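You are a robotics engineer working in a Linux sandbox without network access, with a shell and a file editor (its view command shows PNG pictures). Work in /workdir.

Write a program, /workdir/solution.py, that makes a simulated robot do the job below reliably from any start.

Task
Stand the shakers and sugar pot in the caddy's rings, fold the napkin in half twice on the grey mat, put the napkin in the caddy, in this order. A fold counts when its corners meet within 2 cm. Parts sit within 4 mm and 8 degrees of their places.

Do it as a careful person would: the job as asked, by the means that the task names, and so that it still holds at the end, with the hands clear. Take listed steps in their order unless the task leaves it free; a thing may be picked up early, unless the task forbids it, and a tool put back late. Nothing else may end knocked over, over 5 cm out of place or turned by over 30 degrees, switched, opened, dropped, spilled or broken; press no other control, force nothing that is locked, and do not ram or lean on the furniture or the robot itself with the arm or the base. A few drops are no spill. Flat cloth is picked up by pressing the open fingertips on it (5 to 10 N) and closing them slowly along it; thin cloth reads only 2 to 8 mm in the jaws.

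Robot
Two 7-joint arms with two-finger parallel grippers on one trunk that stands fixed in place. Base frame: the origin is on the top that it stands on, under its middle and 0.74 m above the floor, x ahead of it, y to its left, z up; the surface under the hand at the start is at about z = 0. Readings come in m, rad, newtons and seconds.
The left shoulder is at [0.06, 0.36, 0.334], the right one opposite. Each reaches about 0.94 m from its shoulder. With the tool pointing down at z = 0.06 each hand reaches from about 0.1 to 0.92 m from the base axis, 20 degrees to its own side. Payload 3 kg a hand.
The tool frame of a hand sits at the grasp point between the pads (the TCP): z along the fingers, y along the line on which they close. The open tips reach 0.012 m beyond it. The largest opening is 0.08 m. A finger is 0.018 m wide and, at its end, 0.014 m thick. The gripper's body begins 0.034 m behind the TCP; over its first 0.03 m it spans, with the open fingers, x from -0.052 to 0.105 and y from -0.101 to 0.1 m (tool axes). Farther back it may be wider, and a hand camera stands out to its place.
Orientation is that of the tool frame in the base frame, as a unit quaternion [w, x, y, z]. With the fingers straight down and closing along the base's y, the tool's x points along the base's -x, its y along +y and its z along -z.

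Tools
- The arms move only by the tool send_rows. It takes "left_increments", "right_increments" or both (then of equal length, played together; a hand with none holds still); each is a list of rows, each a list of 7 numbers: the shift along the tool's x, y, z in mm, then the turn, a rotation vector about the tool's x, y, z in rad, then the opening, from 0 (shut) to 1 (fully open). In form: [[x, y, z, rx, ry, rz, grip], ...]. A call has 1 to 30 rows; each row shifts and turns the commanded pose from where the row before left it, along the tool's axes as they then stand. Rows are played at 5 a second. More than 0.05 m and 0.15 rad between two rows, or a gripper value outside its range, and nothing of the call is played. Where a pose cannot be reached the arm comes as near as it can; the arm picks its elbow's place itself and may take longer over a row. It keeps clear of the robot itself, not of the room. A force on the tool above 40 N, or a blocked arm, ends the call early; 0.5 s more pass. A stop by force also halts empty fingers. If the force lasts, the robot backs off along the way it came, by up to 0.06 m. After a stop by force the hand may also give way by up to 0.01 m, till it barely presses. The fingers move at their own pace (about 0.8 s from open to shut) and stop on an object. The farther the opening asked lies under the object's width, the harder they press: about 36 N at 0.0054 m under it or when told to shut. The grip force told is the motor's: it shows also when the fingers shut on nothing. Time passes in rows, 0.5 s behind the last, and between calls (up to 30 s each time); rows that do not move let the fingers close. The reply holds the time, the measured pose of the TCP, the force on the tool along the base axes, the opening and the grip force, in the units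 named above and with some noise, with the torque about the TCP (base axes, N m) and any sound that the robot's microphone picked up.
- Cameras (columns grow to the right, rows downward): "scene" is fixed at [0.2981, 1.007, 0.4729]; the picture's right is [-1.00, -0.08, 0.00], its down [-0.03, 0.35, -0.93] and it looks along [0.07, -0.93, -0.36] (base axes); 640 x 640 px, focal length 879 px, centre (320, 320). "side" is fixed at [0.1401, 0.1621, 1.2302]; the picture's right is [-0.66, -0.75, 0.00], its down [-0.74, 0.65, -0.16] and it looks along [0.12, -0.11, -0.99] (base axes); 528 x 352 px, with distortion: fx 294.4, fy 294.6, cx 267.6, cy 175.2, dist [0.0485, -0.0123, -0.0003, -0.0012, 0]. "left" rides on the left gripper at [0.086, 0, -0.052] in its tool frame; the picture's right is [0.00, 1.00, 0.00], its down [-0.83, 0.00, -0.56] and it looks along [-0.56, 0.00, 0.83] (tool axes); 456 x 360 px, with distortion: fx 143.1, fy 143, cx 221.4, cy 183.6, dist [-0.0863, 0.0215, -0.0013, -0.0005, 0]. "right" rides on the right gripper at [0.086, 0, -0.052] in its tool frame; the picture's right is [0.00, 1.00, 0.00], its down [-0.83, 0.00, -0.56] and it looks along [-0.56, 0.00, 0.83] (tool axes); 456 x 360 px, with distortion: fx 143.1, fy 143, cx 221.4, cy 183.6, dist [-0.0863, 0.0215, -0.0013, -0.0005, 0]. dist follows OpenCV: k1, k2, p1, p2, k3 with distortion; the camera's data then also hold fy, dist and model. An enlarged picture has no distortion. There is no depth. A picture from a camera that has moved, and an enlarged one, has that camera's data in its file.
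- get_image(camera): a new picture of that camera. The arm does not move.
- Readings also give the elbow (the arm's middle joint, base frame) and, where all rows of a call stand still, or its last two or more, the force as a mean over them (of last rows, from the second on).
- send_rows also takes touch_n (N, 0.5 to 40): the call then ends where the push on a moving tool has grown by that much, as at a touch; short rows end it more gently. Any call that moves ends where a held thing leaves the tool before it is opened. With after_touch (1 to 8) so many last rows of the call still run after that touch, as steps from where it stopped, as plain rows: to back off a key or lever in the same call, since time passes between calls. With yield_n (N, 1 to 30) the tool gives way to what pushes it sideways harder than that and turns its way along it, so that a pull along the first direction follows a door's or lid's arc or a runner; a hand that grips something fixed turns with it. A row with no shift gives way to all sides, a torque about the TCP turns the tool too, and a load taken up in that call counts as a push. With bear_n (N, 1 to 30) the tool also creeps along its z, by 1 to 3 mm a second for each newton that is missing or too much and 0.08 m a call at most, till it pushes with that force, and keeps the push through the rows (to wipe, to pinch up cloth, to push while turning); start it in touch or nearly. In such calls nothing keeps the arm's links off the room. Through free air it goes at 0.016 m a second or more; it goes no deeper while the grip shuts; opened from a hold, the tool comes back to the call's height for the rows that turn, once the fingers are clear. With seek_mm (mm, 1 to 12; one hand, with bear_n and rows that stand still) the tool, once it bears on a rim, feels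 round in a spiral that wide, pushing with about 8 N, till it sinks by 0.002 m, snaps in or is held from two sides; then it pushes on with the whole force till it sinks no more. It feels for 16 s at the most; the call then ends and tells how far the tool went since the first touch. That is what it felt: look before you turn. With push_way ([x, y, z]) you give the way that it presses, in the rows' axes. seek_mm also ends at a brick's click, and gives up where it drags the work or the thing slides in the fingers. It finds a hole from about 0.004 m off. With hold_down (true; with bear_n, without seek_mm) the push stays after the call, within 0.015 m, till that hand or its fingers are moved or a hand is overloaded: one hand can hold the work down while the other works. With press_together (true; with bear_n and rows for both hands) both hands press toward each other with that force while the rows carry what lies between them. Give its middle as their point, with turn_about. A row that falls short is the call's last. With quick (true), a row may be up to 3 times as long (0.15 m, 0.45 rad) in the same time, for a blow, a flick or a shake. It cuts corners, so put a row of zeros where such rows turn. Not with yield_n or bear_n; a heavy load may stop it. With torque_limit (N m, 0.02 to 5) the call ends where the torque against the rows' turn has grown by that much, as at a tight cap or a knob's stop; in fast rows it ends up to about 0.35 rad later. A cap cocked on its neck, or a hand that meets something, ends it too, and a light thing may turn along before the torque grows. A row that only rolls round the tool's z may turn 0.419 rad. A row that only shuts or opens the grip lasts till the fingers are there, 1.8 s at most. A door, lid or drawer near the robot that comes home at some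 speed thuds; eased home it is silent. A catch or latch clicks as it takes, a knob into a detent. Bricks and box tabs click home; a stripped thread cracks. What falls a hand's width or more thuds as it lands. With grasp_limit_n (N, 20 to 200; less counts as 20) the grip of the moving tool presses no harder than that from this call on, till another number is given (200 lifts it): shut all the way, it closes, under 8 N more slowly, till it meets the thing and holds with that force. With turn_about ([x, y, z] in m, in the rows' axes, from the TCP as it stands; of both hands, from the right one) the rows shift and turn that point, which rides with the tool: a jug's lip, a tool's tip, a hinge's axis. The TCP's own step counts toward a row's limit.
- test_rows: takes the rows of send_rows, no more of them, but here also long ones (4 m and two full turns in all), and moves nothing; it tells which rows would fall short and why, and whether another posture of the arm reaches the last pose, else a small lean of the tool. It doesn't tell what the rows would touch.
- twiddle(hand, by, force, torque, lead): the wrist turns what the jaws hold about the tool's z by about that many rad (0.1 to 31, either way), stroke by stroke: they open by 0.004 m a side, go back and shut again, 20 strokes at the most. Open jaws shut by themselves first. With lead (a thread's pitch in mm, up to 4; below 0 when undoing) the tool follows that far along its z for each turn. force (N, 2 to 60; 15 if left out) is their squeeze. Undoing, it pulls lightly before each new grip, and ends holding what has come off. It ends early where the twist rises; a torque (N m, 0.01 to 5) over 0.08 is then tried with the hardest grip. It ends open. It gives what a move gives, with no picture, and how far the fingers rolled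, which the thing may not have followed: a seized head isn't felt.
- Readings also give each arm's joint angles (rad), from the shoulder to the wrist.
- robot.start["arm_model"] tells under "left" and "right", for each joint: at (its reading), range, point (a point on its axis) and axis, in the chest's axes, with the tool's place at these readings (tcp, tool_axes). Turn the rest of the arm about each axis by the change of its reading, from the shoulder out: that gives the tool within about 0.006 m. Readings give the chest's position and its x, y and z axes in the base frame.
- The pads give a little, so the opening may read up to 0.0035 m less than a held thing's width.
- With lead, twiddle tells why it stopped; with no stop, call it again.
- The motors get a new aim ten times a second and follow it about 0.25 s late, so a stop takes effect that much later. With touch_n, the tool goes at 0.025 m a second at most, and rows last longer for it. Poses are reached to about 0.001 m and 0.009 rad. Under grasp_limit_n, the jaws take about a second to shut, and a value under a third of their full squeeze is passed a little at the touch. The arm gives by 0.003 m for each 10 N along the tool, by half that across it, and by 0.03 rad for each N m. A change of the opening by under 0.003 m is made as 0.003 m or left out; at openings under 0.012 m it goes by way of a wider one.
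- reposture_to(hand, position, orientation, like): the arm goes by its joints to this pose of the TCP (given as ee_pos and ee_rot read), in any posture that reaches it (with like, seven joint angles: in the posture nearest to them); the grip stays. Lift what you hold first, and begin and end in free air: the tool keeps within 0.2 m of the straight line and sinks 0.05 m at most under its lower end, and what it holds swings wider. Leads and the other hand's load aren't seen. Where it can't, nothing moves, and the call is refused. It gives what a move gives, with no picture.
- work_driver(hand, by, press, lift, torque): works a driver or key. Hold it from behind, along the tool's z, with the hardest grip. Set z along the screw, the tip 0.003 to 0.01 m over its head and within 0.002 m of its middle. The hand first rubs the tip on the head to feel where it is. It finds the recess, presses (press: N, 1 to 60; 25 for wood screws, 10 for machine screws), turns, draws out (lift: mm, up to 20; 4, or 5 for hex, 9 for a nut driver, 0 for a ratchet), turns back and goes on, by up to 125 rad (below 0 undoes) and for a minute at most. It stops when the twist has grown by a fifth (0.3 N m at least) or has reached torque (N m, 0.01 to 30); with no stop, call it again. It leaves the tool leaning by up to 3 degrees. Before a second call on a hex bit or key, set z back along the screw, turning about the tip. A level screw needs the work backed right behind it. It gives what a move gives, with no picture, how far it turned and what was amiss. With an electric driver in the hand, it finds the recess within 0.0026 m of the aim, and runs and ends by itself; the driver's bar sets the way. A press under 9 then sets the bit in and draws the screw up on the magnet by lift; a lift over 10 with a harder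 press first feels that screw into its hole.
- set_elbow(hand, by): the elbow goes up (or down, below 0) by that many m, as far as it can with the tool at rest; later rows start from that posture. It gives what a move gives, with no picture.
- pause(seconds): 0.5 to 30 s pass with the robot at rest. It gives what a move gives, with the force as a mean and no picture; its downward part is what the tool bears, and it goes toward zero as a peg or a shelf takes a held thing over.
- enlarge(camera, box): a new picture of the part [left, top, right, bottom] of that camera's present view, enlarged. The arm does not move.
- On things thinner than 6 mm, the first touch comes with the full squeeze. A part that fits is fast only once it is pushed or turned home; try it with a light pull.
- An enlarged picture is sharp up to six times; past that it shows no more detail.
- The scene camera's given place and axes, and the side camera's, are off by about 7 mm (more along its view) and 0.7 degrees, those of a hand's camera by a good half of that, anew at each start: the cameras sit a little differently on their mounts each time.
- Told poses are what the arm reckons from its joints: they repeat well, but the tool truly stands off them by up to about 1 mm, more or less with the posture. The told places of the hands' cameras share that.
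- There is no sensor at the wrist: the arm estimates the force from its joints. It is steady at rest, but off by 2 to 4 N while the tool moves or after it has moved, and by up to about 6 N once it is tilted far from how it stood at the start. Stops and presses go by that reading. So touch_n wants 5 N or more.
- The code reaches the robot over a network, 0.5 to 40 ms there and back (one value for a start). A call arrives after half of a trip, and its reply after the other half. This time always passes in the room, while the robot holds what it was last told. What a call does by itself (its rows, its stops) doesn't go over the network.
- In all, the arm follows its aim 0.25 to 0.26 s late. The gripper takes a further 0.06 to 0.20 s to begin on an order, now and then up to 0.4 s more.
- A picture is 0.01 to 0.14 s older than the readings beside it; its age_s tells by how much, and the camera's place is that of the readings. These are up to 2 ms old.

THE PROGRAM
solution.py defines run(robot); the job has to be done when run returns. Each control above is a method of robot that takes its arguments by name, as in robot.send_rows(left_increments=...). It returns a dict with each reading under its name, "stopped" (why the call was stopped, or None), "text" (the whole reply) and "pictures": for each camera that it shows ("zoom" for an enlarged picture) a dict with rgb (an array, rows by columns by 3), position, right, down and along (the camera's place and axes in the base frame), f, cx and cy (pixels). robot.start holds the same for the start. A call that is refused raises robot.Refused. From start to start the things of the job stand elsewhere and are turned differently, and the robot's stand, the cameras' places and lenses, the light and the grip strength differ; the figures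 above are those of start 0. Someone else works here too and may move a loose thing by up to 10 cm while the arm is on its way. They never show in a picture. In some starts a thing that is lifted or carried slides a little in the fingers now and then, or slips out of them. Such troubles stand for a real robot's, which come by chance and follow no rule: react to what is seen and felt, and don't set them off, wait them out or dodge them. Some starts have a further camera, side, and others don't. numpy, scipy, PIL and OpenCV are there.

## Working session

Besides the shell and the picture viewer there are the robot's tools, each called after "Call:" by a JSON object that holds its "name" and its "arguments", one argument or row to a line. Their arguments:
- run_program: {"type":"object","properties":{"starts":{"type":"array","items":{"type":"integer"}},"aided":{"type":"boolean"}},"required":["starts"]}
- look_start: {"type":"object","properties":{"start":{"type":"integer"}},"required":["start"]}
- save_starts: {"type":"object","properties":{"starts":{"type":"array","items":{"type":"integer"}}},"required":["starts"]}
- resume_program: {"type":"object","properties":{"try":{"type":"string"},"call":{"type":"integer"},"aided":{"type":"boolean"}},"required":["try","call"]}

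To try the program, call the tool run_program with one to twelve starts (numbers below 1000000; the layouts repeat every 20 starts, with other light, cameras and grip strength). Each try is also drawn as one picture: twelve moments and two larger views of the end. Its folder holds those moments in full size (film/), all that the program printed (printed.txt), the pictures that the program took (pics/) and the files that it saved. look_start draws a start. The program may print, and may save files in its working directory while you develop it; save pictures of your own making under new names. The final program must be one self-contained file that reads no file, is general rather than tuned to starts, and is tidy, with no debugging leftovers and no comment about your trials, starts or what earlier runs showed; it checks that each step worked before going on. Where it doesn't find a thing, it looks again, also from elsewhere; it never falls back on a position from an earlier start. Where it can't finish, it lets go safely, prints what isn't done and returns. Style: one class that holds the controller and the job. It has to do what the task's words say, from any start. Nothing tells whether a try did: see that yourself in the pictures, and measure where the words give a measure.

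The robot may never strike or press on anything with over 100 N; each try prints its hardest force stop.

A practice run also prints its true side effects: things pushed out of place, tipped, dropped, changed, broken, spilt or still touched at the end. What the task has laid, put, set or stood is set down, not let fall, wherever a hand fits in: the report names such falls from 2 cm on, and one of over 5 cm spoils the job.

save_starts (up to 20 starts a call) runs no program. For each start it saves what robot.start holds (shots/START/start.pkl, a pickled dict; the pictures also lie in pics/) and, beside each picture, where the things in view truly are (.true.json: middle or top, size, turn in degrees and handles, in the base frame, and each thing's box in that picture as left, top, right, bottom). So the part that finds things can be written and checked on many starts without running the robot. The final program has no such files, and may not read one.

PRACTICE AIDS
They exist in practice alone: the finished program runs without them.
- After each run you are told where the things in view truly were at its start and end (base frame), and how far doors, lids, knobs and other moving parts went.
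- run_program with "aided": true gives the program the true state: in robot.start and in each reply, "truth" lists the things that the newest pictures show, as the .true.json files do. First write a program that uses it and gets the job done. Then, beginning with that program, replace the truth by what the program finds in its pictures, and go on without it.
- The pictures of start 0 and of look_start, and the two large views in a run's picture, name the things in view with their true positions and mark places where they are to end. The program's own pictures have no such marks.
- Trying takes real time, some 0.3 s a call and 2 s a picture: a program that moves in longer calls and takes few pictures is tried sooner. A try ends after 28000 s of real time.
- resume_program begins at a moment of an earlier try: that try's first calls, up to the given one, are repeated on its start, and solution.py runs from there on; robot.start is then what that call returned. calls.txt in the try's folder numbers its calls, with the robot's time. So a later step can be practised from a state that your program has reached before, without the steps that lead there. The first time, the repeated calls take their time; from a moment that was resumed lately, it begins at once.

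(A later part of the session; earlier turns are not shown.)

```bash
cd /workdir; cat src/70_stand.py; cat dev.py; cat mk.sh
```

```text
    # ------------------------------------------------------------ the shakers and the pot

    def locate_caddy(self):
        for centre in ((0.42, 0.1), (0.42, 0.28), (0.42, -0.08)):
            view = self.look_from_above("right", np.array(centre), 0.36)
            rough = find_caddy(view)
            if rough is None:
                continue
            caddy, match = fit_caddy(self.look("right", in_frame(rough, (-0.03, 0.0)), 0.17, CADDY_TOP), rough, 0.01, 0.05)
            if match > 0.58:
                self.caddy = caddy
                return
        raise RuntimeError("the caddy wasn't found")

    def ring_place(self, ring):
        return in_frame(self.caddy, RINGS[ring][1])

    def seated(self, ring):
        return Thing(RINGS[ring][0], self.ring_place(ring), None, CADDY_FLOOR)

    def fence(self):
        """How far ahead the hands may go: little beyond the mat and the caddy."""
        return max(rectangle(self.mat)[:, 0].max(), self.caddy[0] + TRAY_HALF) + 0.05

    def survey(self):
        """Find the shakers and the pot that aren't in the rings yet."""
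        wanted = [kind for ring, (kind, _, _) in enumerate(RINGS) if ring not in self.filled]
        views = []
        for hand, centre, shift in SURVEY_POSES:
            self.park(OTHER[hand])
            views.append(self.look_from_above(hand, np.array(centre), 0.25, shift, pitch=0.45, top=THING_TOP))
            if len(views) > 1:
                self.loose = find_things(views, wanted, [self.ring_place(ring) for ring in self.filled])
                if len(self.loose) == len(wanted):
                    return

    def posts(self, taken):
        """What a hand must keep clear of: the robot's own parts, the caddy and the things but for one."""
        posts = [(0.0, 0.0, 0.08, 0.0, 0.14)]
        posts += [(*self.ring_place(ring), bore + RING_WALL, 0.0, CADDY_TOP) for ring, (_, _, bore) in enumerate(RINGS)]
        rim = rectangle((*self.caddy, *[2 * TRAY_HALF - 0.01] * 2))
        posts += [(*point, 0.007, 0.0, CADDY_TOP) for a, b in zip(rim, np.roll(rim, 1, 0))
                  for point in np.linspace(a, b, 14, endpoint=False)]
        for x, y, z in self.shoulder.values():
            posts += [(x, y, 0.075, 0.0, z), (x, y, 0.13, z - 0.07, z + 0.1)]
        for thing in self.loose + [self.seated(ring) for ring in self.filled]:
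            radius = THINGS[thing.kind]["radius"]
            if thing is not taken and thing.yaw is None:
                posts.append((*thing.place, radius, 0.0, THING_TOP + thing.floor))
            elif thing is not taken:
                posts += [(*thing.place + k * direction(thing.yaw), radius, 0.0, 2 * radius) for k in (-0.035, 0.0, 0.01)]
        return posts

    def hand_yaws(self, hand, position, pitch, opening, posts, yaws=None):
        """Those of some yaws with which a hand can go to a place along its fingers, as (merit, yaw)."""
        points, fence, options = hand_points(opening), self.fence(), []
        for yaw in np.arange(24) * np.pi / 12 if yaws is None else yaws:
            rotation = pointing_down(yaw, pitch)
            if all(self.reaches(hand, backed_off(position, rotation, back), rotation) for back in (0, 0.1)):
                passed = [backed_off(position, rotation, back) + rotation.apply(points) for back in (0, 0.03, 0.06, 0.1)]
                room = clearance(np.concatenate(passed), posts, fence)
                if room > 0.002:
                    turn = abs(wrap(yaw - self.bearing(hand, position)))
                    options.append((min(room, 0.012) + 0.1 * min(room, 0.04) - 0.0012 * turn, yaw))
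        return options

    def side_spot(self):
        return self.mat[:2] + [0.03, 0.1]

    def goals(self, hand, thing, pitch, yaw, posts):
        """Where a thing, taken with this pitch and yaw, can be put next, as (merit, thing as put, tool rotation).

        A standing thing goes into a ring. A fallen one is stood up on the mat if it is held steeply enough,
        else laid there so that it can be.
        """
        opening = 2 * THINGS[thing.kind]["radius"] + 0.014
        if thing.yaw is None:
            ends = [(-0.002 * ring, self.seated(ring), pitch) for ring in range(len(RINGS))
                    if RINGS[ring][0] == thing.kind and ring not in self.filled]
        else:
            upright = Thing(thing.kind, self.side_spot(), None, 0.0)
            ends = [(0.05, upright, pitch - np.pi / 2) if pitch == STEEP else (0.0, upright._replace(yaw=0.0), pitch)]
        goals = []
        for bonus, put, last_pitch in ends:
            for merit, last_yaw in self.hand_yaws(hand, hold_point(put), last_pitch, opening, posts):
                if put.yaw is not None:
                    put = put._replace(yaw=thing.yaw + last_yaw - yaw)
                    merit += 0.01 * np.sin(put.yaw)
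                goals.append((merit + bonus, put, pointing_down(last_yaw, last_pitch)))
        return sorted(goals, key=lambda goal: -goal[0])[:2]

    def carrying_way(self, hand, thing, taking, goal, posts):
        """The lowest way, to above a goal, on which hand and load pass over the napkin and clear all else."""
        grasp, shape = hold_point(thing), THINGS[thing.kind]
        load = [girdle(thing, UP, shape["radius"], z, np.arange(8) * np.pi / 4)[0] for z in (0.0, 0.035, 0.07)]
        points = np.r_[hand_points(2 * shape["radius"]), taking.inv().apply(np.concatenate(load) - grasp)]
        for height in max(grasp[2], goal[0][2] - CADDY_FLOOR) + np.array([0.048, 0.07, 0.095]):
            for short in (0.0, 0.09):
                way = self.route(hand, (grasp, taking), (goal[0] - [short, 0.0, 0.0], goal[1]), height)[:3]
                way += [(at(goal[0], height), goal[1])] * bool(short)
                if clearance(swept(points, way), posts, self.fence()) > 0.006:
                    return way
        return None

    def plan_transfer(self, thing):
        """A hand, its rotation, its way and the thing as put down, for moving a thing; None if there are none."""
        posts, grasp, plans = self.posts(thing), hold_point(thing), []
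        opening = 2 * THINGS[thing.kind]["radius"] + 0.026
        if thing.yaw is None:
            grips = [(pitch, None) for pitch in (0.0, 0.2, -0.2, -0.4, -0.6)]
        else:
            grips = [(pitch, [yaw]) for pitch in (0.0, 0.3, 0.6, -0.2) for yaw in (thing.yaw, thing.yaw + np.pi)]
            grips.append((STEEP, [thing.yaw]))
        for hand in HANDS:
            for pitch, yaws in grips:
                options = self.hand_yaws(hand, grasp, pitch, opening, posts, yaws)
                for gain, put, setting in self.goals(hand, thing, pitch, options[0][1], posts) if options else ():
                    plans += [(merit + gain - 0.006 * abs(pitch), hand, pointing_down(yaw, pitch), put, setting)
                              for merit, yaw in options]
        for _, hand, taking, put, setting in sorted(plans, key=lambda plan: -plan[0])[:60]:
            goal = (hold_point(put), setting)
            way = self.carrying_way(hand, thing, taking, goal, posts)
            if way:
                self.park(OTHER[hand])
                coming = self.route(hand, self.pose(hand), (backed_off(grasp, taking), taking), CLEAR_HEIGHT)
                if self.feasible({hand: coming + [(grasp,)] + way + [goal, (backed_off(*goal),)]}):
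                    return hand, taking, way, put
        return None

    def inspect(self, hand, thing, rotation):
        """The thing's pose as seen from where the hand is about to take it."""
        self.travel(hand, backed_off(hold_point(thing), rotation), rotation, 2 * THINGS[thing.kind]["radius"] + 0.026)
        seen, edges, band = fit_thing([self.look(hand, thing.place, 0.07, THING_TOP)], thing, 0.045, ANY_YAW)
        print("inspect", seen, edges, band)
        if edges[0] < 0.56 or edges[0] + band[0] < 0.72:
            raise RuntimeError(f"the {thing.kind} isn't where it was")
        return seen

    def take_thing(self, hand, thing, rotation):
        grasp, diameter = hold_point(thing), 2 * THINGS[thing.kind]["radius"]
        if thing.yaw is not None:
            rotation = Rotation.from_euler("z", wrap(2 * (thing.yaw - yaw_of(rotation))) / 2) * rotation
            grasp = grasp + 0.002 * UP
        self.move({hand: [(backed_off(grasp, rotation, 0.05), rotation)]})
        if self.move({hand: [(grasp,)]}, touch_n=9) and length(self.position(hand) - grasp) > 0.012:
            raise RuntimeError(f"the hand met something on its way to the {thing.kind}")
        self.set_opening({hand: 0.0}, grasp_limit_n=40)
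        if abs(self.width(hand) - diameter) > 0.007:
            raise RuntimeError(f"the {thing.kind} wasn't caught")
        self.held = [hand]

    def let_go(self, hand):
        self.set_opening({hand: min(FULL_OPENING, self.width(hand) + 0.016)})
        self.held = []
        self.move({hand: [(backed_off(*self.pose(hand), 0.05),), (backed_off(*self.pose(hand)),)]}, 0.025)

    def put_in_ring(self, hand, ring):
        kind, height = RINGS[ring][0], hold_point(self.seated(ring))[2]
        self.check_caddy(hand, 0.005)
        self.move({hand: [(at(self.ring_place(ring), height + CADDY_TOP + 0.006),)]}, 0.02)
        self.lower(hand, height - 0.008)
        if self.position(hand)[2] > height + 0.013:
            self.move({hand: [(None,)] * 2}, bear_n=8, seek_mm=7)
        elif self.position(hand)[2] > height + 0.003:
            self.lower(hand, height - 0.004, 10)
        print("depth", self.position(hand)[2] - height)
        if self.position(hand)[2] > height + 0.013:
            raise RuntimeError(f"the {kind} didn't go into its ring")
        self.let_go(hand)
        if not self.check_caddy(hand, 0.005) or not self.ring_holds(hand, ring):
            self.caddy = None
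            raise RuntimeError(f"the {kind} doesn't stand in its ring")
        self.filled.add(ring)

    def check_caddy(self, hand, reach):
        """Refine the caddy's pose from where the hand is; whether it is seen there."""
        view = self.look(hand, in_frame(self.caddy, (-0.11, 0.0)), np.array([0.08, 0.13]), CADDY_TOP)
        caddy, match = fit_caddy(view, self.caddy, reach, 0.016)
        print("caddy", caddy, match)
        if match > 0.56:
            self.caddy = caddy
        return match > 0.56

    def ring_holds(self, hand, ring):
        thing = self.seated(ring)
        seen, edges, _ = fit_thing([self.look(hand, thing.place, 0.05, THING_TOP)], thing, 0.008)
        print("seated", seen.place - thing.place, edges)
        return edges[0] > 0.6 and length(seen.place - thing.place) < 0.005

    def move_one_thing(self):
        """Take the next loose thing a stage further: onto its foot, or into a ring."""
        for thing in sorted(self.loose, key=lambda thing: (length(thing.place - self.side_spot()) > 0.08,
                                                           thing.kind, -thing.place[0])):
            plan = self.plan_transfer(thing)
            if plan:
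                break
        else:
            raise RuntimeError("no way to take the shakers or the pot was found")
        hand, taking, way, put = plan
        print("plan", thing, hand, round(yaw_of(taking), 2), way[0][0][2].round(3), len(way), put)
        seen = self.inspect(hand, thing, taking)
        self.loose = [seen if other is thing else other for other in self.loose]
        if (length(seen.place - thing.place) > 0.01 or (seen.yaw is None) != (thing.yaw is None)
                or (seen.yaw is not None and abs(wrap(seen.yaw - thing.yaw)) > 0.3)):
            return
        self.take_thing(hand, seen, taking)
        self.loose = [other for other in self.loose if other is not seen]
        self.move({hand: [(at(self.position(hand), way[0][0][2]),), *way[1:], (hold_point(put) + 0.04 * UP,)]}, 0.022)
        if put.floor:
            self.put_in_ring(hand, min(range(len(RINGS)), key=lambda ring: length(self.ring_place(ring) - put.place)))
        else:
            self.lower(hand, hold_point(put)[2] - 0.01)
            self.let_go(hand)
            self.loose.append(put)

    def stand_things(self):
        troubles = 0
        for _ in range(30):
            try:
                if self.caddy is None:
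                    self.locate_caddy()
                if len(self.filled) == len(RINGS):
                    return
                if not self.loose:
                    self.survey()
                self.move_one_thing()
            except RuntimeError as trouble:
                print(trouble)
                troubles += 1
                self.loose = []
                self.withdraw()
                if troubles > 6:
                    break
        raise RuntimeError("the shakers and the pot aren't all in their rings")

    def withdraw(self):
        """After a trouble: set down what is still held, on the mat if that can be reached, and lift the hands."""
        hands, self.held = self.held, []
        for hand in (hand for hand in hands if self.width(hand) > 0.02):
            spot = self.side_spot()
            self.attempt(self.move, {hand: [(backed_off(*self.pose(hand), 0.03),)]})
            self.attempt(self.travel, hand, at(spot, 0.1), self.rotation(hand), step=0.022)
            self.attempt(self.lower, hand, 0.012)
        for hand in HANDS:
            if self.position(hand)[2] < CLEAR_HEIGHT - 0.01:
                self.attempt(self.let_go, hand)
        for hand in sorted(HANDS, key=lambda hand: self.position(hand)[1] * (1 if hand == "right" else -1)):
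            self.attempt(self.park, hand)



# ================= dev harness
import pickle, time, builtins, traceback, sys
np.set_printoptions(precision=4, suppress=True, linewidth=220)
_LOG = None
_R = None
def print(*a):
    global _LOG
    if _LOG is None: _LOG = open('log.txt', 'w')
    builtins.print('[%d %.0fs]' % (_R.n, _R.t), *a, file=_LOG, flush=True)
def say(*a): builtins.print(*a)
class Proxy:
    def __init__(s, robot):
        global _R
        _R = s; s.r = robot; s.start = robot.start; s.Refused = robot.Refused; s.n = 0; s.t = 0; s.truth = robot.start.get('truth'); s.job = None
    def __getattr__(s, name):
        f = getattr(s.r, name)
        def call(**k):
            r = f(**k); s.n += 1; s.t = r.get('t', s.t)
            if r.get('truth'): s.truth = r['truth']
            if r.get('stopped') and 'limit' in r['stopped']: print('STOP', [(np.round(r[h+'_ft_force']).tolist(), np.round(r[h+'_ee_pos'],3).tolist(), r[h+'_grip_width'], np.round(r[h+'_joint angles'],2).tolist()) for h in HANDS if h in r['stopped']])
            if name != 'test_rows':
                extra = [l for l in r['text'].split('\n') if l and not l.startswith(('left_', 'right_', 'chest', 't:', 'left joints', 'right joints', 'stops so far', 'zoom', 'picture'))]
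                if extra and name not in ('enlarge', 'get_image'): print('   >>', sys._getframe(2).f_code.co_name, ' | '.join(extra)[:230])
            elif 'fall short' in r['text']: print('   test', r['text'][:110])
            for cam, p in r.get('pictures', {}).items():
                j = s.job
                pickle.dump({**p, 'truth': r.get('truth'), 'hand': k.get('camera'), 'mount': j.mount.get(k.get('camera'), np.zeros(6)), 'mat': j.mat, 'caddy': j.caddy,
                             'poses': {h: (j.position(h), j.rotation(h).as_matrix(), j.width(h)) for h in HANDS}}, open('p%03d.pkl' % s.n, 'wb'))
                print('   pic', k.get('camera'), sys._getframe(2).f_code.co_name, sys._getframe(1).f_code.co_name)
            return r
        return call
def begin(robot, state=None):
    """state: folder of an earlier try, when resuming"""
    P = Proxy(robot)
    if state:
        st = pickle.load(open(state + '/state.pkl', 'rb')); P.start = pickle.load(open(state + '/start.pkl', 'rb'))
    job = CaddyJob(P); P.job = job
    if state:
        job.__dict__.update(st); job.reading = P.pause(seconds=0.5)
        job.opening = {h: (job.width(h) if job.width(h) > 0.008 else 0.0) for h in HANDS}
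    pickle.dump({k: v for k, v in P.start.items()}, open('start.pkl', 'wb'))
    return job
def keep(job):
    pickle.dump({k: v for k, v in job.__dict__.items() if k not in ('robot', 'reading', 'opening', 'lens')}, open('state.pkl', 'wb')); print('KEEP')
def guarded(f):
    def run(robot):
        try: f(robot)
        except Exception:
            print(traceback.format_exc()); say('EXC', traceback.format_exc().strip().split('\n')[-1][:110])
    return run
def trueK(job, tag, look=True):
    T = _R.r.get_image(camera='side').get('truth') if look else _R.truth
    if look: _R.n += 1
    for t in T or []:
        if t['name'] == 'napkin':
            K = np.array(t['own_corners']); g = [round(length(K[i] - K[j]) * 1000) for i, j in ((0,1),(2,3),(0,3),(1,2),(0,2),(1,3))]
            print('K', tag, (K * 1000).round().astype(int).tolist(), 'open', t['lies_open'], 'top', t['top_z'], 'gaps', g); return K
def skip_things(job):
    job.find_workplace(); job.locate_caddy(); job.filled = {0, 1, 2}
def snap(job, point, half, cam='scene'):
    v = make_view(_R.start['pictures'][cam]); c = project(v, np.array(point, float)); r = v['f'] * half / length(point - v['eye'])
    size = np.array(v['rgb'].shape[1::-1]); box = np.r_[np.clip(c - r, 0, size - 20), np.clip(c + r, 20, size)]
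    job.robot.enlarge(camera=cam, box=box.astype(int).tolist())
def between(job): return (job.position('left') + job.position('right')) / 2
def variant(first):
    import os
    return max(int(d[:3]) for d in os.listdir('/workdir/runs') if d[:3].isdigit() and os.path.exists('/workdir/runs/' + d + '/calls.txt')) + 1 - first
cd /workdir; cat src/[0-8]*.py dev.py e.py > solution.py; python3 -c "import ast;ast.parse(open('solution.py').read())"; python3 -m pyflakes solution.py 2>/dev/null | grep -v "imported but\|redefinition" | head
```

```bash
cd /workdir; cat /tmp/e_fold2.py; echo ------; cat e.py; echo -----; cat ks.py; echo ----; cat k4.py; echo; cat kl.sh; cat pv.py; cat nv.py
```

```text
def fold_x(self, corners, flap, margins, pitch):
    global SHORT_MARGINS, BACK_TO_BACK
    SHORT_MARGINS, BACK_TO_BACK = margins, pitch
    ends = np.minimum(corners[[2, 1]], [self.fence() - 0.095, np.inf])
    ends[0] = ends[1] + (corners[3] - corners[0]) + (ends[0] - ends[1] - corners[3] + corners[0]) * [0.4, 1]
    grips = edge_grips(ends, -1, flap)
    self.pinch(grips, 2)
    trueK(self, "held")
    near, inward, place = corners[[3, 0]], grips["right"].inward, grips["right"].place
    top = place[0] - min(self.fence() - 0.11, 0.6)
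    self.carry(grips, ((0.0, 0.02), (top, 0.19), (top + 0.025, 0.115), (top + 0.07, 0.1)))
    print("w", [self.width(h) for h in HANDS])
    expected = near - ((near - place) @ inward - top - 0.2)[:, None] * inward
    _, corner = self.corners_near(expected, 0.06, 0.11)
    if corner is None:
        raise RuntimeError("the near end of the napkin doesn't lie well")
    self.napkin = corner + (ends[0] - ends[1]) / 2 - NAPKIN / 4 * inward
    grips = edge_grips([corner + ends[0] - ends[1], corner], -1, 0.012)
    self.carry(grips, ((-0.1, 0.075),), 4 * LAYER)
    self.carry(grips, SET_DOWN, 4 * LAYER)
    trueK(self, "laid"); self.held = []
    self.carry(grips, OPEN_UP + STROKE[:3], 4 * LAYER, 0.03)
    trueK(self, "free"); snap(self, at(between(self), 0.02), 0.08)
    self.carry(grips, STROKE[3:], 4 * LAYER, 0.03)
    self.lift_hands(grips)
    snap(self, at(self.napkin, 0.02), 0.12)
    self.folds = 2

V = [(f, .036, (.01, .038), -.2) for f in ("069_start16", "069_start3", "069_start7", "069_start9")]
@guarded
def run(robot):
    folder, *p = V[variant(73)]
    job = begin(robot, "/workdir/runs/" + folder); job.folds = 1; job.napkin = np.array([0.41, -0.18]); print(folder, p)
    fold_x(job, quadrangle(job.see_napkin()), *p)
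    o = job.see_napkin(); is_folded(o, 2); keep(job)
------
def bend_wrist(self, hand):
    for _ in range(2):
        if abs(self.reading[hand + "_joint angles"][5]) < 0.0:
            self.reading = self.robot.set_elbow(hand=hand, by=-0.06); print("w elbow", hand, self.reading[hand + "_joint angles"])
CaddyJob.bend_wrist = bend_wrist
def short_grips(ends, side, flap, margins):
    along = unit(ends[1] - ends[0]); inward = side * left_of(along)
    pitch = 0.15 + (0.136 - length(ends[1] - ends[0]) + sum(margins)) / 0.24
    return {hand: Grip(end + way * margin * along + flap * inward, inward, pointing_down(heading(way * along), -pitch - 0.03 * way), flap)
            for hand, end, way, margin in zip(HANDS, ends, (1, -1), margins)}
def put(self, corners, flap, margins, layers):
    half = length(corners[3] - corners[0]) / 2
    ends = short_grips([in_frame(self.caddy, (0.085, side * half)) for side in (1, -1)], 1, 0.0, margins)
    grips = short_grips(corners[[3, 0]], 1, flap, margins)
    self.pinch(grips, layers)
    K = trueK(self, "held"); print("w rel", ((K - self.position("right")) * 1000).round().tolist())
    self.carry(grips, ((0.0, 0.02), (0.05, 0.1), (0.08, 0.23)), step=0.02)
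    self.carry(ends, ((-0.18, 0.23),), step=0.025)
    trueK(self, "air"); snap(self, at(between(self), 0.16), 0.12); print("w", [self.width(h) for h in HANDS])
    self.carry(ends, ((-0.18, 0.155), (-0.155, 0.125), (-0.09, 0.07)), step=0.012)
    self.napkin = self.caddy[:2]
    self.drop_edge(ends, CADDY_FLOOR + 4 * LAYER, OPEN_UP + ((-0.028, 0.01, 0.05), (-0.028, 0.03, 0.05)))
    snap(self, at(self.napkin, 0.02), 0.12)

V = [(f, .042, (.012, .04), 4) for f in ("073_start16", "074_start3", "075_start7", "076_start9")]
@guarded
def run(robot):
    folder, *p = V[variant(86)]
    job = begin(robot, "/workdir/runs/" + folder); print(folder, p)
    put(job, quadrangle(job.see_napkin()), *p)
    o = job.see_napkin(); job.in_caddy(o)
-----
# ks.py run-prefix... : corner offsets (mm) from the lowest corner at each stage
import sys,glob,re,ast,numpy as np
for pre in sys.argv[1:]:
    for d in sorted(glob.glob(f'/workdir/runs/{pre}*'),key=lambda d:(d[:17],int(d.split('start')[1]))):
        L=open(d+'/log.txt').read().split('\n'); out=[]; S={}
        for l in L:
            m=re.search(r'K (seen\d) (\[\[.*\]\])',l)
            if m: S.setdefault(m.group(1),[]).append(np.array(ast.literal_eval(m.group(2))))
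        f=lambda v:'(%3d%4d%3d)'%tuple(v)
        s='%-12s n%d'%(d[14:],len(S.get('seen0',[])))
        for K in S.get('seen1',[])[-1:]:
            o=np.argsort(K[:,0]); g=[]
            for a,b in (o[:2],o[2:]):
                if K[a,2]<K[b,2]: a,b=b,a
                g.append(K[a]-K[b]); 
                s+=' '+f(K[a]-K[b])
            order=[o[:2][np.argmin(K[o[:2],2])],o[:2][np.argmax(K[o[:2],2])],o[2:][np.argmax(K[o[2:],2])],o[2:][np.argmin(K[o[2:],2])]]
            if len(set(order))<4: order=list(o)
            for K2 in S.get('seen2',[])[-2:]:
                D=K2[:,None]-K2[None]
                s+=' |'+''.join(f(K2[i]-K2[order[0]]) for i in order[1:])+' %2d/%2d'%(np.linalg.norm(D[...,:2],axis=2).max(),np.linalg.norm(D,axis=2).max())
        tr=[l for l in L if 'Trouble' in l]
        print(s, ' '.join(t.split('Trouble:')[0]+t.split('Trouble:')[1][:70] for t in tr[:3]))
----
# k4.py runs: offsets of the corners from the first at every K line
import sys,glob,re,ast,numpy as np
for pre in sys.argv[1:]:
  for d in sorted(glob.glob(f'/workdir/runs/{pre}*')):
    print(d[14:])
    for l in open(d+'/log.txt'):
        m=re.search(r'K (\w+) (\[\[.*\]\])',l)
        if m:
            K=np.array(ast.literal_eval(m.group(2))); print('  %-6s'%m.group(1),K[0],*['(%d %d %d)'%tuple(k-K[0]) for k in K[1:]],'%d'%np.linalg.norm(K[:,None]-K,axis=2).max())
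        elif re.search(r'\] (down|press|w |tray|Trouble|STOP)|>>|Error',l): print('  ',re.sub(r'np.float64|array|[()]| ','',l.split(']',1)[-1].strip())[:150])

# kl.sh run : compact log
sh lg.sh $1 1 ${2:-40} ${3:-130} | grep -v "KEEP\|^RuntimeError\|>> attempt" | cut -d']' -f2- | sed 's/ open 0/ 0/'
from lib import *
# pv.py cols size run n n n ... (raw pictures; run may be repeated)
cols,size=int(sys.argv[1]),int(sys.argv[2]); ims=[]
for a in sys.argv[3:]:
    if 'start' in a: run=a; continue
    for n in (pics(run,a) if not a.isdigit() else [int(a)]):
        im=np.uint8(P(run,n)['rgb']); s=size/max(im.shape[:2]); im=cv2.resize(im,None,fx=s,fy=s,interpolation=cv2.INTER_AREA)
        cv2.putText(im,run[9:]+':%d'%n,(3,12),0,.45,(255,255,255)); ims.append(im)
save(ims,cols)
from lib import *
# nv.py cols cell run...: overview pictures of the napkin
cols,cell=int(sys.argv[1]),float(sys.argv[2]); ims=[]
for run in sys.argv[3:]:
    row=[]
    for n in pics(run,'look_from'):
        v=P(run,n); p=v['picture']
        if p['caddy'] is None or 'see_nap' not in p.get('by','see_nap'): continue
        m=p['mat']; row.append(show_nap(v,m[:2]+[-0.27,-0.28],m[:2]+[0.28,0.4],cell,label=run[9:]+':%d'%n))
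    row=row[-cols:]; ims+=row+[row[0]*0]*(cols-len(row))
save(ims,cols)
```

```bash
cd /workdir; python3 k4.py 073 074 075 076 | cut -c1-130; python3 ks.py 069
```

```text
073_start16
  seen1  [ 248 -266    8] (1 9 -2) (336 27 4) (335 32 -2) 337
   press[0.0152,3.5,0.461,0.0153,9.0,0.387]
  held   [ 252 -266    9] (1 9 -2) (315 30 19) (305 34 8) 316
   w[0.0019,0.0025]
  mid    [ 413 -274    9] (1 9 -2) (128 37 104) (119 41 94) 169
  laid   [ 409 -274    8] (1 9 -3) (39 13 20) (30 18 10) 45
  free   [ 410 -275    6] (0 11 0) (38 12 21) (37 20 11) 45
  seen2  [ 385 -274    3] (2 10 -1) (-9 8 4) (3 12 15) 19
074_start3
  seen1  [ 558 -285    5] (-332 30 0) (-331 27 -4) (0 16 0) 333
   press[0.0158,6.3,0.497,0.015,6.1,0.271]
  held   [ 526 -276   44] (-300 27 -39) (-299 23 -43) (2 18 -20) 303
   w[0.0016,0.0021]
  mid    [ 533 -276  130] (-132 -16 -125) (-131 -19 -129) (-3 17 -20) 184
  laid   [ 430 -285   44] (-38 -4 -39) (-38 -7 -43) (2 17 -19) 57
  free   [ 385 -284    3] (7 -6 1) (7 -8 -2) (37 11 6) 39
  seen2  [ 385 -284    3] (7 -6 1) (7 -8 -2) (21 12 0) 24
075_start7
  seen1  [ 261 -250   11] (2 -1 -2) (335 0 -7) (329 5 -6) 335
   press[0.0153,3.8,0.524,0.015,6.5,0.33]
  held   [ 260 -250   11] (3 -1 -2) (311 11 -4) (307 11 8) 311
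   w[0.0086,0.0031]
  mid    [ 416 -268   10] (3 -1 -1) (123 28 84) (121 30 94) 156
  laid   [ 413 -270    5] (5 -1 -2) (43 7 3) (39 8 13) 43
  free   [ 413 -270    8] (5 -1 -3) (15 5 14) (4 4 13) 21
  seen2  [ 409 -265    9] (6 -2 -2) (-8 10 4) (-15 11 1) 24
076_start9
  seen1  [ 243 -256    7] (3 4 -1) (328 -18 7) (334 -3 -4) 334
   press[0.0156,5.9,0.541,0.0152,7.3,0.291]
  held   [ 242 -254    7] (3 4 -1) (317 -9 25) (306 3 2) 318
   w[0.0027,0.007]
  mid    [ 416 -279    7] (3 4 -1) (128 12 108) (121 29 89) 167
  laid   [ 410 -279    6] (3 5 -1) (52 0 19) (43 17 2) 55
  free   [ 410 -279    6] (3 5 -1) (9 -4 8) (28 16 15) 35
  seen2  [ 409 -281    5] (2 5 -1) (6 -5 5) (7 18 13) 24
069_start1   n2 [39 82s]  an arm fell short of its aim
069_start2   n3 (  0  20  3) ( -4 -17  9) |(  5  21  3)( 31 -15  6)( 16   4 14) 44/44 |(  1  20 -1)( -4 -24 10)(  2   3 -2) 44/45 [87 184s]  stopped in row 12 (right hand): the force on the tool passed its limi [88 185s]  stopped in row 3 (right hand): the force on the tool passed its limit [89 186s]  stopped in row 3 (right hand): the force on the tool passed its limit
069_start3   n4 ( -1   3  4) (  0 -16  0) |( -1  -1 -1)( -3  -2  8)( 95 143 22) 175/175 |( -8  -5 -6)( 19  -2  7)(-101 -74  0) 139/140 [102 223s]  stopped in row 15 (right hand): the force on the tool passed its limi [116 256s]  bad fold
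069_start5   n3 ( -3   4  1) ( -3 -11 13) |( -4   7  3)( -1  -2  0)(  3   6 16)  9/18 |( -6   9 11)(216  59  9)(242  78 -5) 257/257 [89 188s]  stopped in row 12 (right hand): the force on the tool passed its limi [90 189s]  stopped in row 4 (right hand): the force on the tool passed its limit
069_start7   n4 ( -2   1  2) ( -6   5  1) |(-14   3  3)( -4   5 13)( 21   7 23) 35/40 |(172  40-25)(196  41-38)(186  38-38) 200/203 [103 231s]  stopped in row 16 (right hand): the force on the tool passed its limi [104 232s]  stopped in row 3 (right hand): the force on the tool passed its limit [105 233s]  stopped in row 1 (right hand): the force on the tool passed its limit
069_start9   n5 ( -3  -4  1) ( -6 -15 11) |(  0  -6  2)(-15  25  7)(181 191 -5) 267/267 [114 248s]  bad fold
069_start13  n5 [80 166s]  an arm fell short of its aim
069_start16  n3 ( -1  -9  2) (  1  -5  6) |(  0 -10  0)( 12  -3  7)(177 166 21) 249/250 [86 177s]  bad fold
```

```bash
cd /workdir; sed -n 1,200p runs/078_start16/solution.py >/dev/null; awk '/^def variant/{f=1} f' runs/078_start16/solution.py | tail -n +4; echo ------; awk '/^def variant/{f=1} f' runs/048*/solution.py | tail -n +4 | head -60
```

```text
def wide(job, grips, gap, layers, stay):
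    def pose(grip, part, z):
        opening, askew = part * gap, abs(grip.rotation.apply([0.007, 0.0, 0.0])[2])
        return at(grip.place - (stay * opening + (1 - stay) * gap) / 2 * grip.inward, PRESS_HEIGHT + 0.0006 * layers + askew + z), grip.rotation, opening
    job.move({hand: [(*p, gap) for p in job.route(hand, job.pose(hand), (pose(g, 1, 0.07)[0] - [0.015, 0, 0], g.rotation), CLEAR_HEIGHT)] for hand, g in grips.items()})
    for hand in grips: job.bend_wrist(hand)
    job.move({hand: [pose(g, 1, z) for z in (0.04, 0.03, 0.02, 0.012, 0.006, 0.003, 0, 0, 0)] for hand, g in grips.items()}, grasp_limit_n=200)
    print("down", [(job.position(h)[2], job.reading[h + "_ft_force"][2]) for h in grips])
    job.attempt(job.move, {hand: [pose(g, p, 0) for p in np.linspace(1, 0, 15)[1:]] for hand, g in grips.items()})
    print("press", [(job.position(h)[2], job.reading[h + "_ft_force"][2], job.width(h)) for h in grips])
    job.opening.update(dict.fromkeys(grips, 0.0))
    job.attempt(job.move, {hand: [(job.position(hand) + z * UP,) for z in (0.006, 0.014)] for hand in grips})
    print("pinch", [(job.position(hand), job.width(hand)) for hand in grips])
    job.held = list(grips); job.check_hold()

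def put(self, corners, lip, gap, stay, flatten):
    global SHORT_MARGINS, BACK_TO_BACK
    SHORT_MARGINS, BACK_TO_BACK = (0.022, 0.026), -0.2
    grips = edge_grips(corners[[2, 1]], -1, lip + gap)
    wide(self, grips, gap, 4, stay)
    trueK(self, "held"); snap(self, at(between(self), 0.02), 0.1)
    grips = {h: g._replace(place=self.position(h)[:2]) for h, g in grips.items()}
    half = length(corners[2] - corners[1]) / 2
    ends = edge_grips([in_frame(self.caddy, (0.012, side * half)) for side in (1, -1)], -1)
    self.carry(grips, ((0.0, 0.02), (0.02, 0.07), (0.03, 0.15)), step=0.02)
    self.carry(ends, ((0.06, 0.15),), step=0.025)
    trueK(self, "air"); snap(self, at(between(self), 0.1), 0.1); print("w", [self.width(h) for h in HANDS])
    f = CADDY_FLOOR + 4 * LAYER
    self.carry(ends, ((0.06, 0.085), (0.035, 0.045), (0.0, 0.008), (0.0, 0.002)), f, step=0.01)
    trueK(self, "laid")
    self.held = []; self.napkin = self.caddy[:2]
    if flatten:
        self.carry(ends, [(-w / 2, flatten, w) for w in (0.0, 0.0, *np.linspace(0.012, gap, 9), gap, gap)] + [(-gap / 2, 0.03, gap)], f)
    else:
        self.carry(ends, [(0, 0.003, w) for w in (0.01, 0.02, 0.03, 0.03)] + [(0, 0.04, 0.03)], f)
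    self.lift_hands(ends)
    snap(self, at(self.napkin, 0.02), 0.12)

V = [("073_start16", .02, .06, 1, 0), ("074_start3", .02, .06, 0, 0), ("075_start7", .02, .07, 1, -.005), ("076_start9", .02, .06, 1, -.005)]
@guarded
def run(robot):
    folder, *p = V[variant(78)]
    job = begin(robot, "/workdir/runs/" + folder); print(folder, p)
    put(job, quadrangle(job.see_napkin()), *p)
    o = job.see_napkin(); job.in_caddy(o)
------
@guarded
def run(robot):
    job=begin(robot,'/workdir/runs/034_start1'); self=job
    Q=np.array([[338, -242], [503, -253], [510, -78], [350, -73]])/1000
    k=variant(47)
    w,bear,stub,back,bo=[(0.08,8,0.014,0.068,13),(0.06,8,0.02,0.055,13),(0.07,8,0.025,0.065,20)][k]
    print('V',k,w,bear,stub,back,bo); c=Q.mean(0)
    grips = edge_grips(Q[[2,1]], -1, SIDE_BY_SIDE, stub+w/2)
    def pics(tag,half=0.1):
        snap(job,sum(job.position(h) for h in grips)/len(grips)-0.02*UP,0.11)
        trueK(job,tag,False)
    self.settle_at("right", at(grips["right"].place, 0.18), grips["right"].rotation, w)
    self.travel("left", at(grips["left"].place, 0.1), grips["left"].rotation, w, 0.13)
    self.carry_edge(grips,[(0,0.018+z) for z in (0.04, 0.02, 0.008, 0.004, 0.002)],0.045)
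    self.move({hand: [(None,)] * 4 for hand in grips}, bear_n=bear)
    for _ in range(3):
        W={h:self.width(h) for h in grips}; n=int(max(W.values())/0.007)+1
        if self.attempt(self.move,{hand: [(None, None, (1 - part) * W[hand]) for part in np.arange(1, n+1) / n] for hand in grips}, bear_n=bear, grasp_limit_n=200): break
    self.move({hand: [(self.position(hand) + z * UP,None,0) for z in (0.006, 0.014)] for hand in grips})
    print("pinch", [(self.position(hand), self.width(hand)) for hand in grips]); trueK(job,'held')
    self.carry_edge(grips, ((0.0, 0.04), (0.0, 0.19)), 0.02); trueK(job,'hang')
    rest=0.165-stub-w
    ends=edge_grips([in_frame(self.caddy, (-0.0825+rest+back, side * 0.0875)) for side in (1, -1)], -1, SIDE_BY_SIDE,0.0)
    d=rest+back+0.01
    self.carry_edge(ends, ((d, 0.19),(d, rest+0.04),(d-0.045,rest*0.8+0.025),(d-rest-0.005,0.05),(0,0.045),(0.005,0.024)), 0.012)
    self.move({hand: [(None,)] * 5 for hand in grips}, bear_n=bo); print('z',[job.position(h)[2] for h in HANDS]); pics('laid')
    self.move({hand: [(self.position(hand)-at(g.inward,0)*part*(w/2-back), None, part * w) for part in np.arange(1, 17) / 16] for hand, g in ends.items()}, bear_n=bo); print('z',[job.position(h)[2] for h in HANDS]); pics('opened')
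    self.move({hand: [(self.position(hand) + z * UP,) for z in (0.006, 0.06)] for hand in grips}); pics('up')
    job.leave_napkin(); job.park('left'); job.look_from_above('right',job.caddy,0.13,(0.0,0.0))
```

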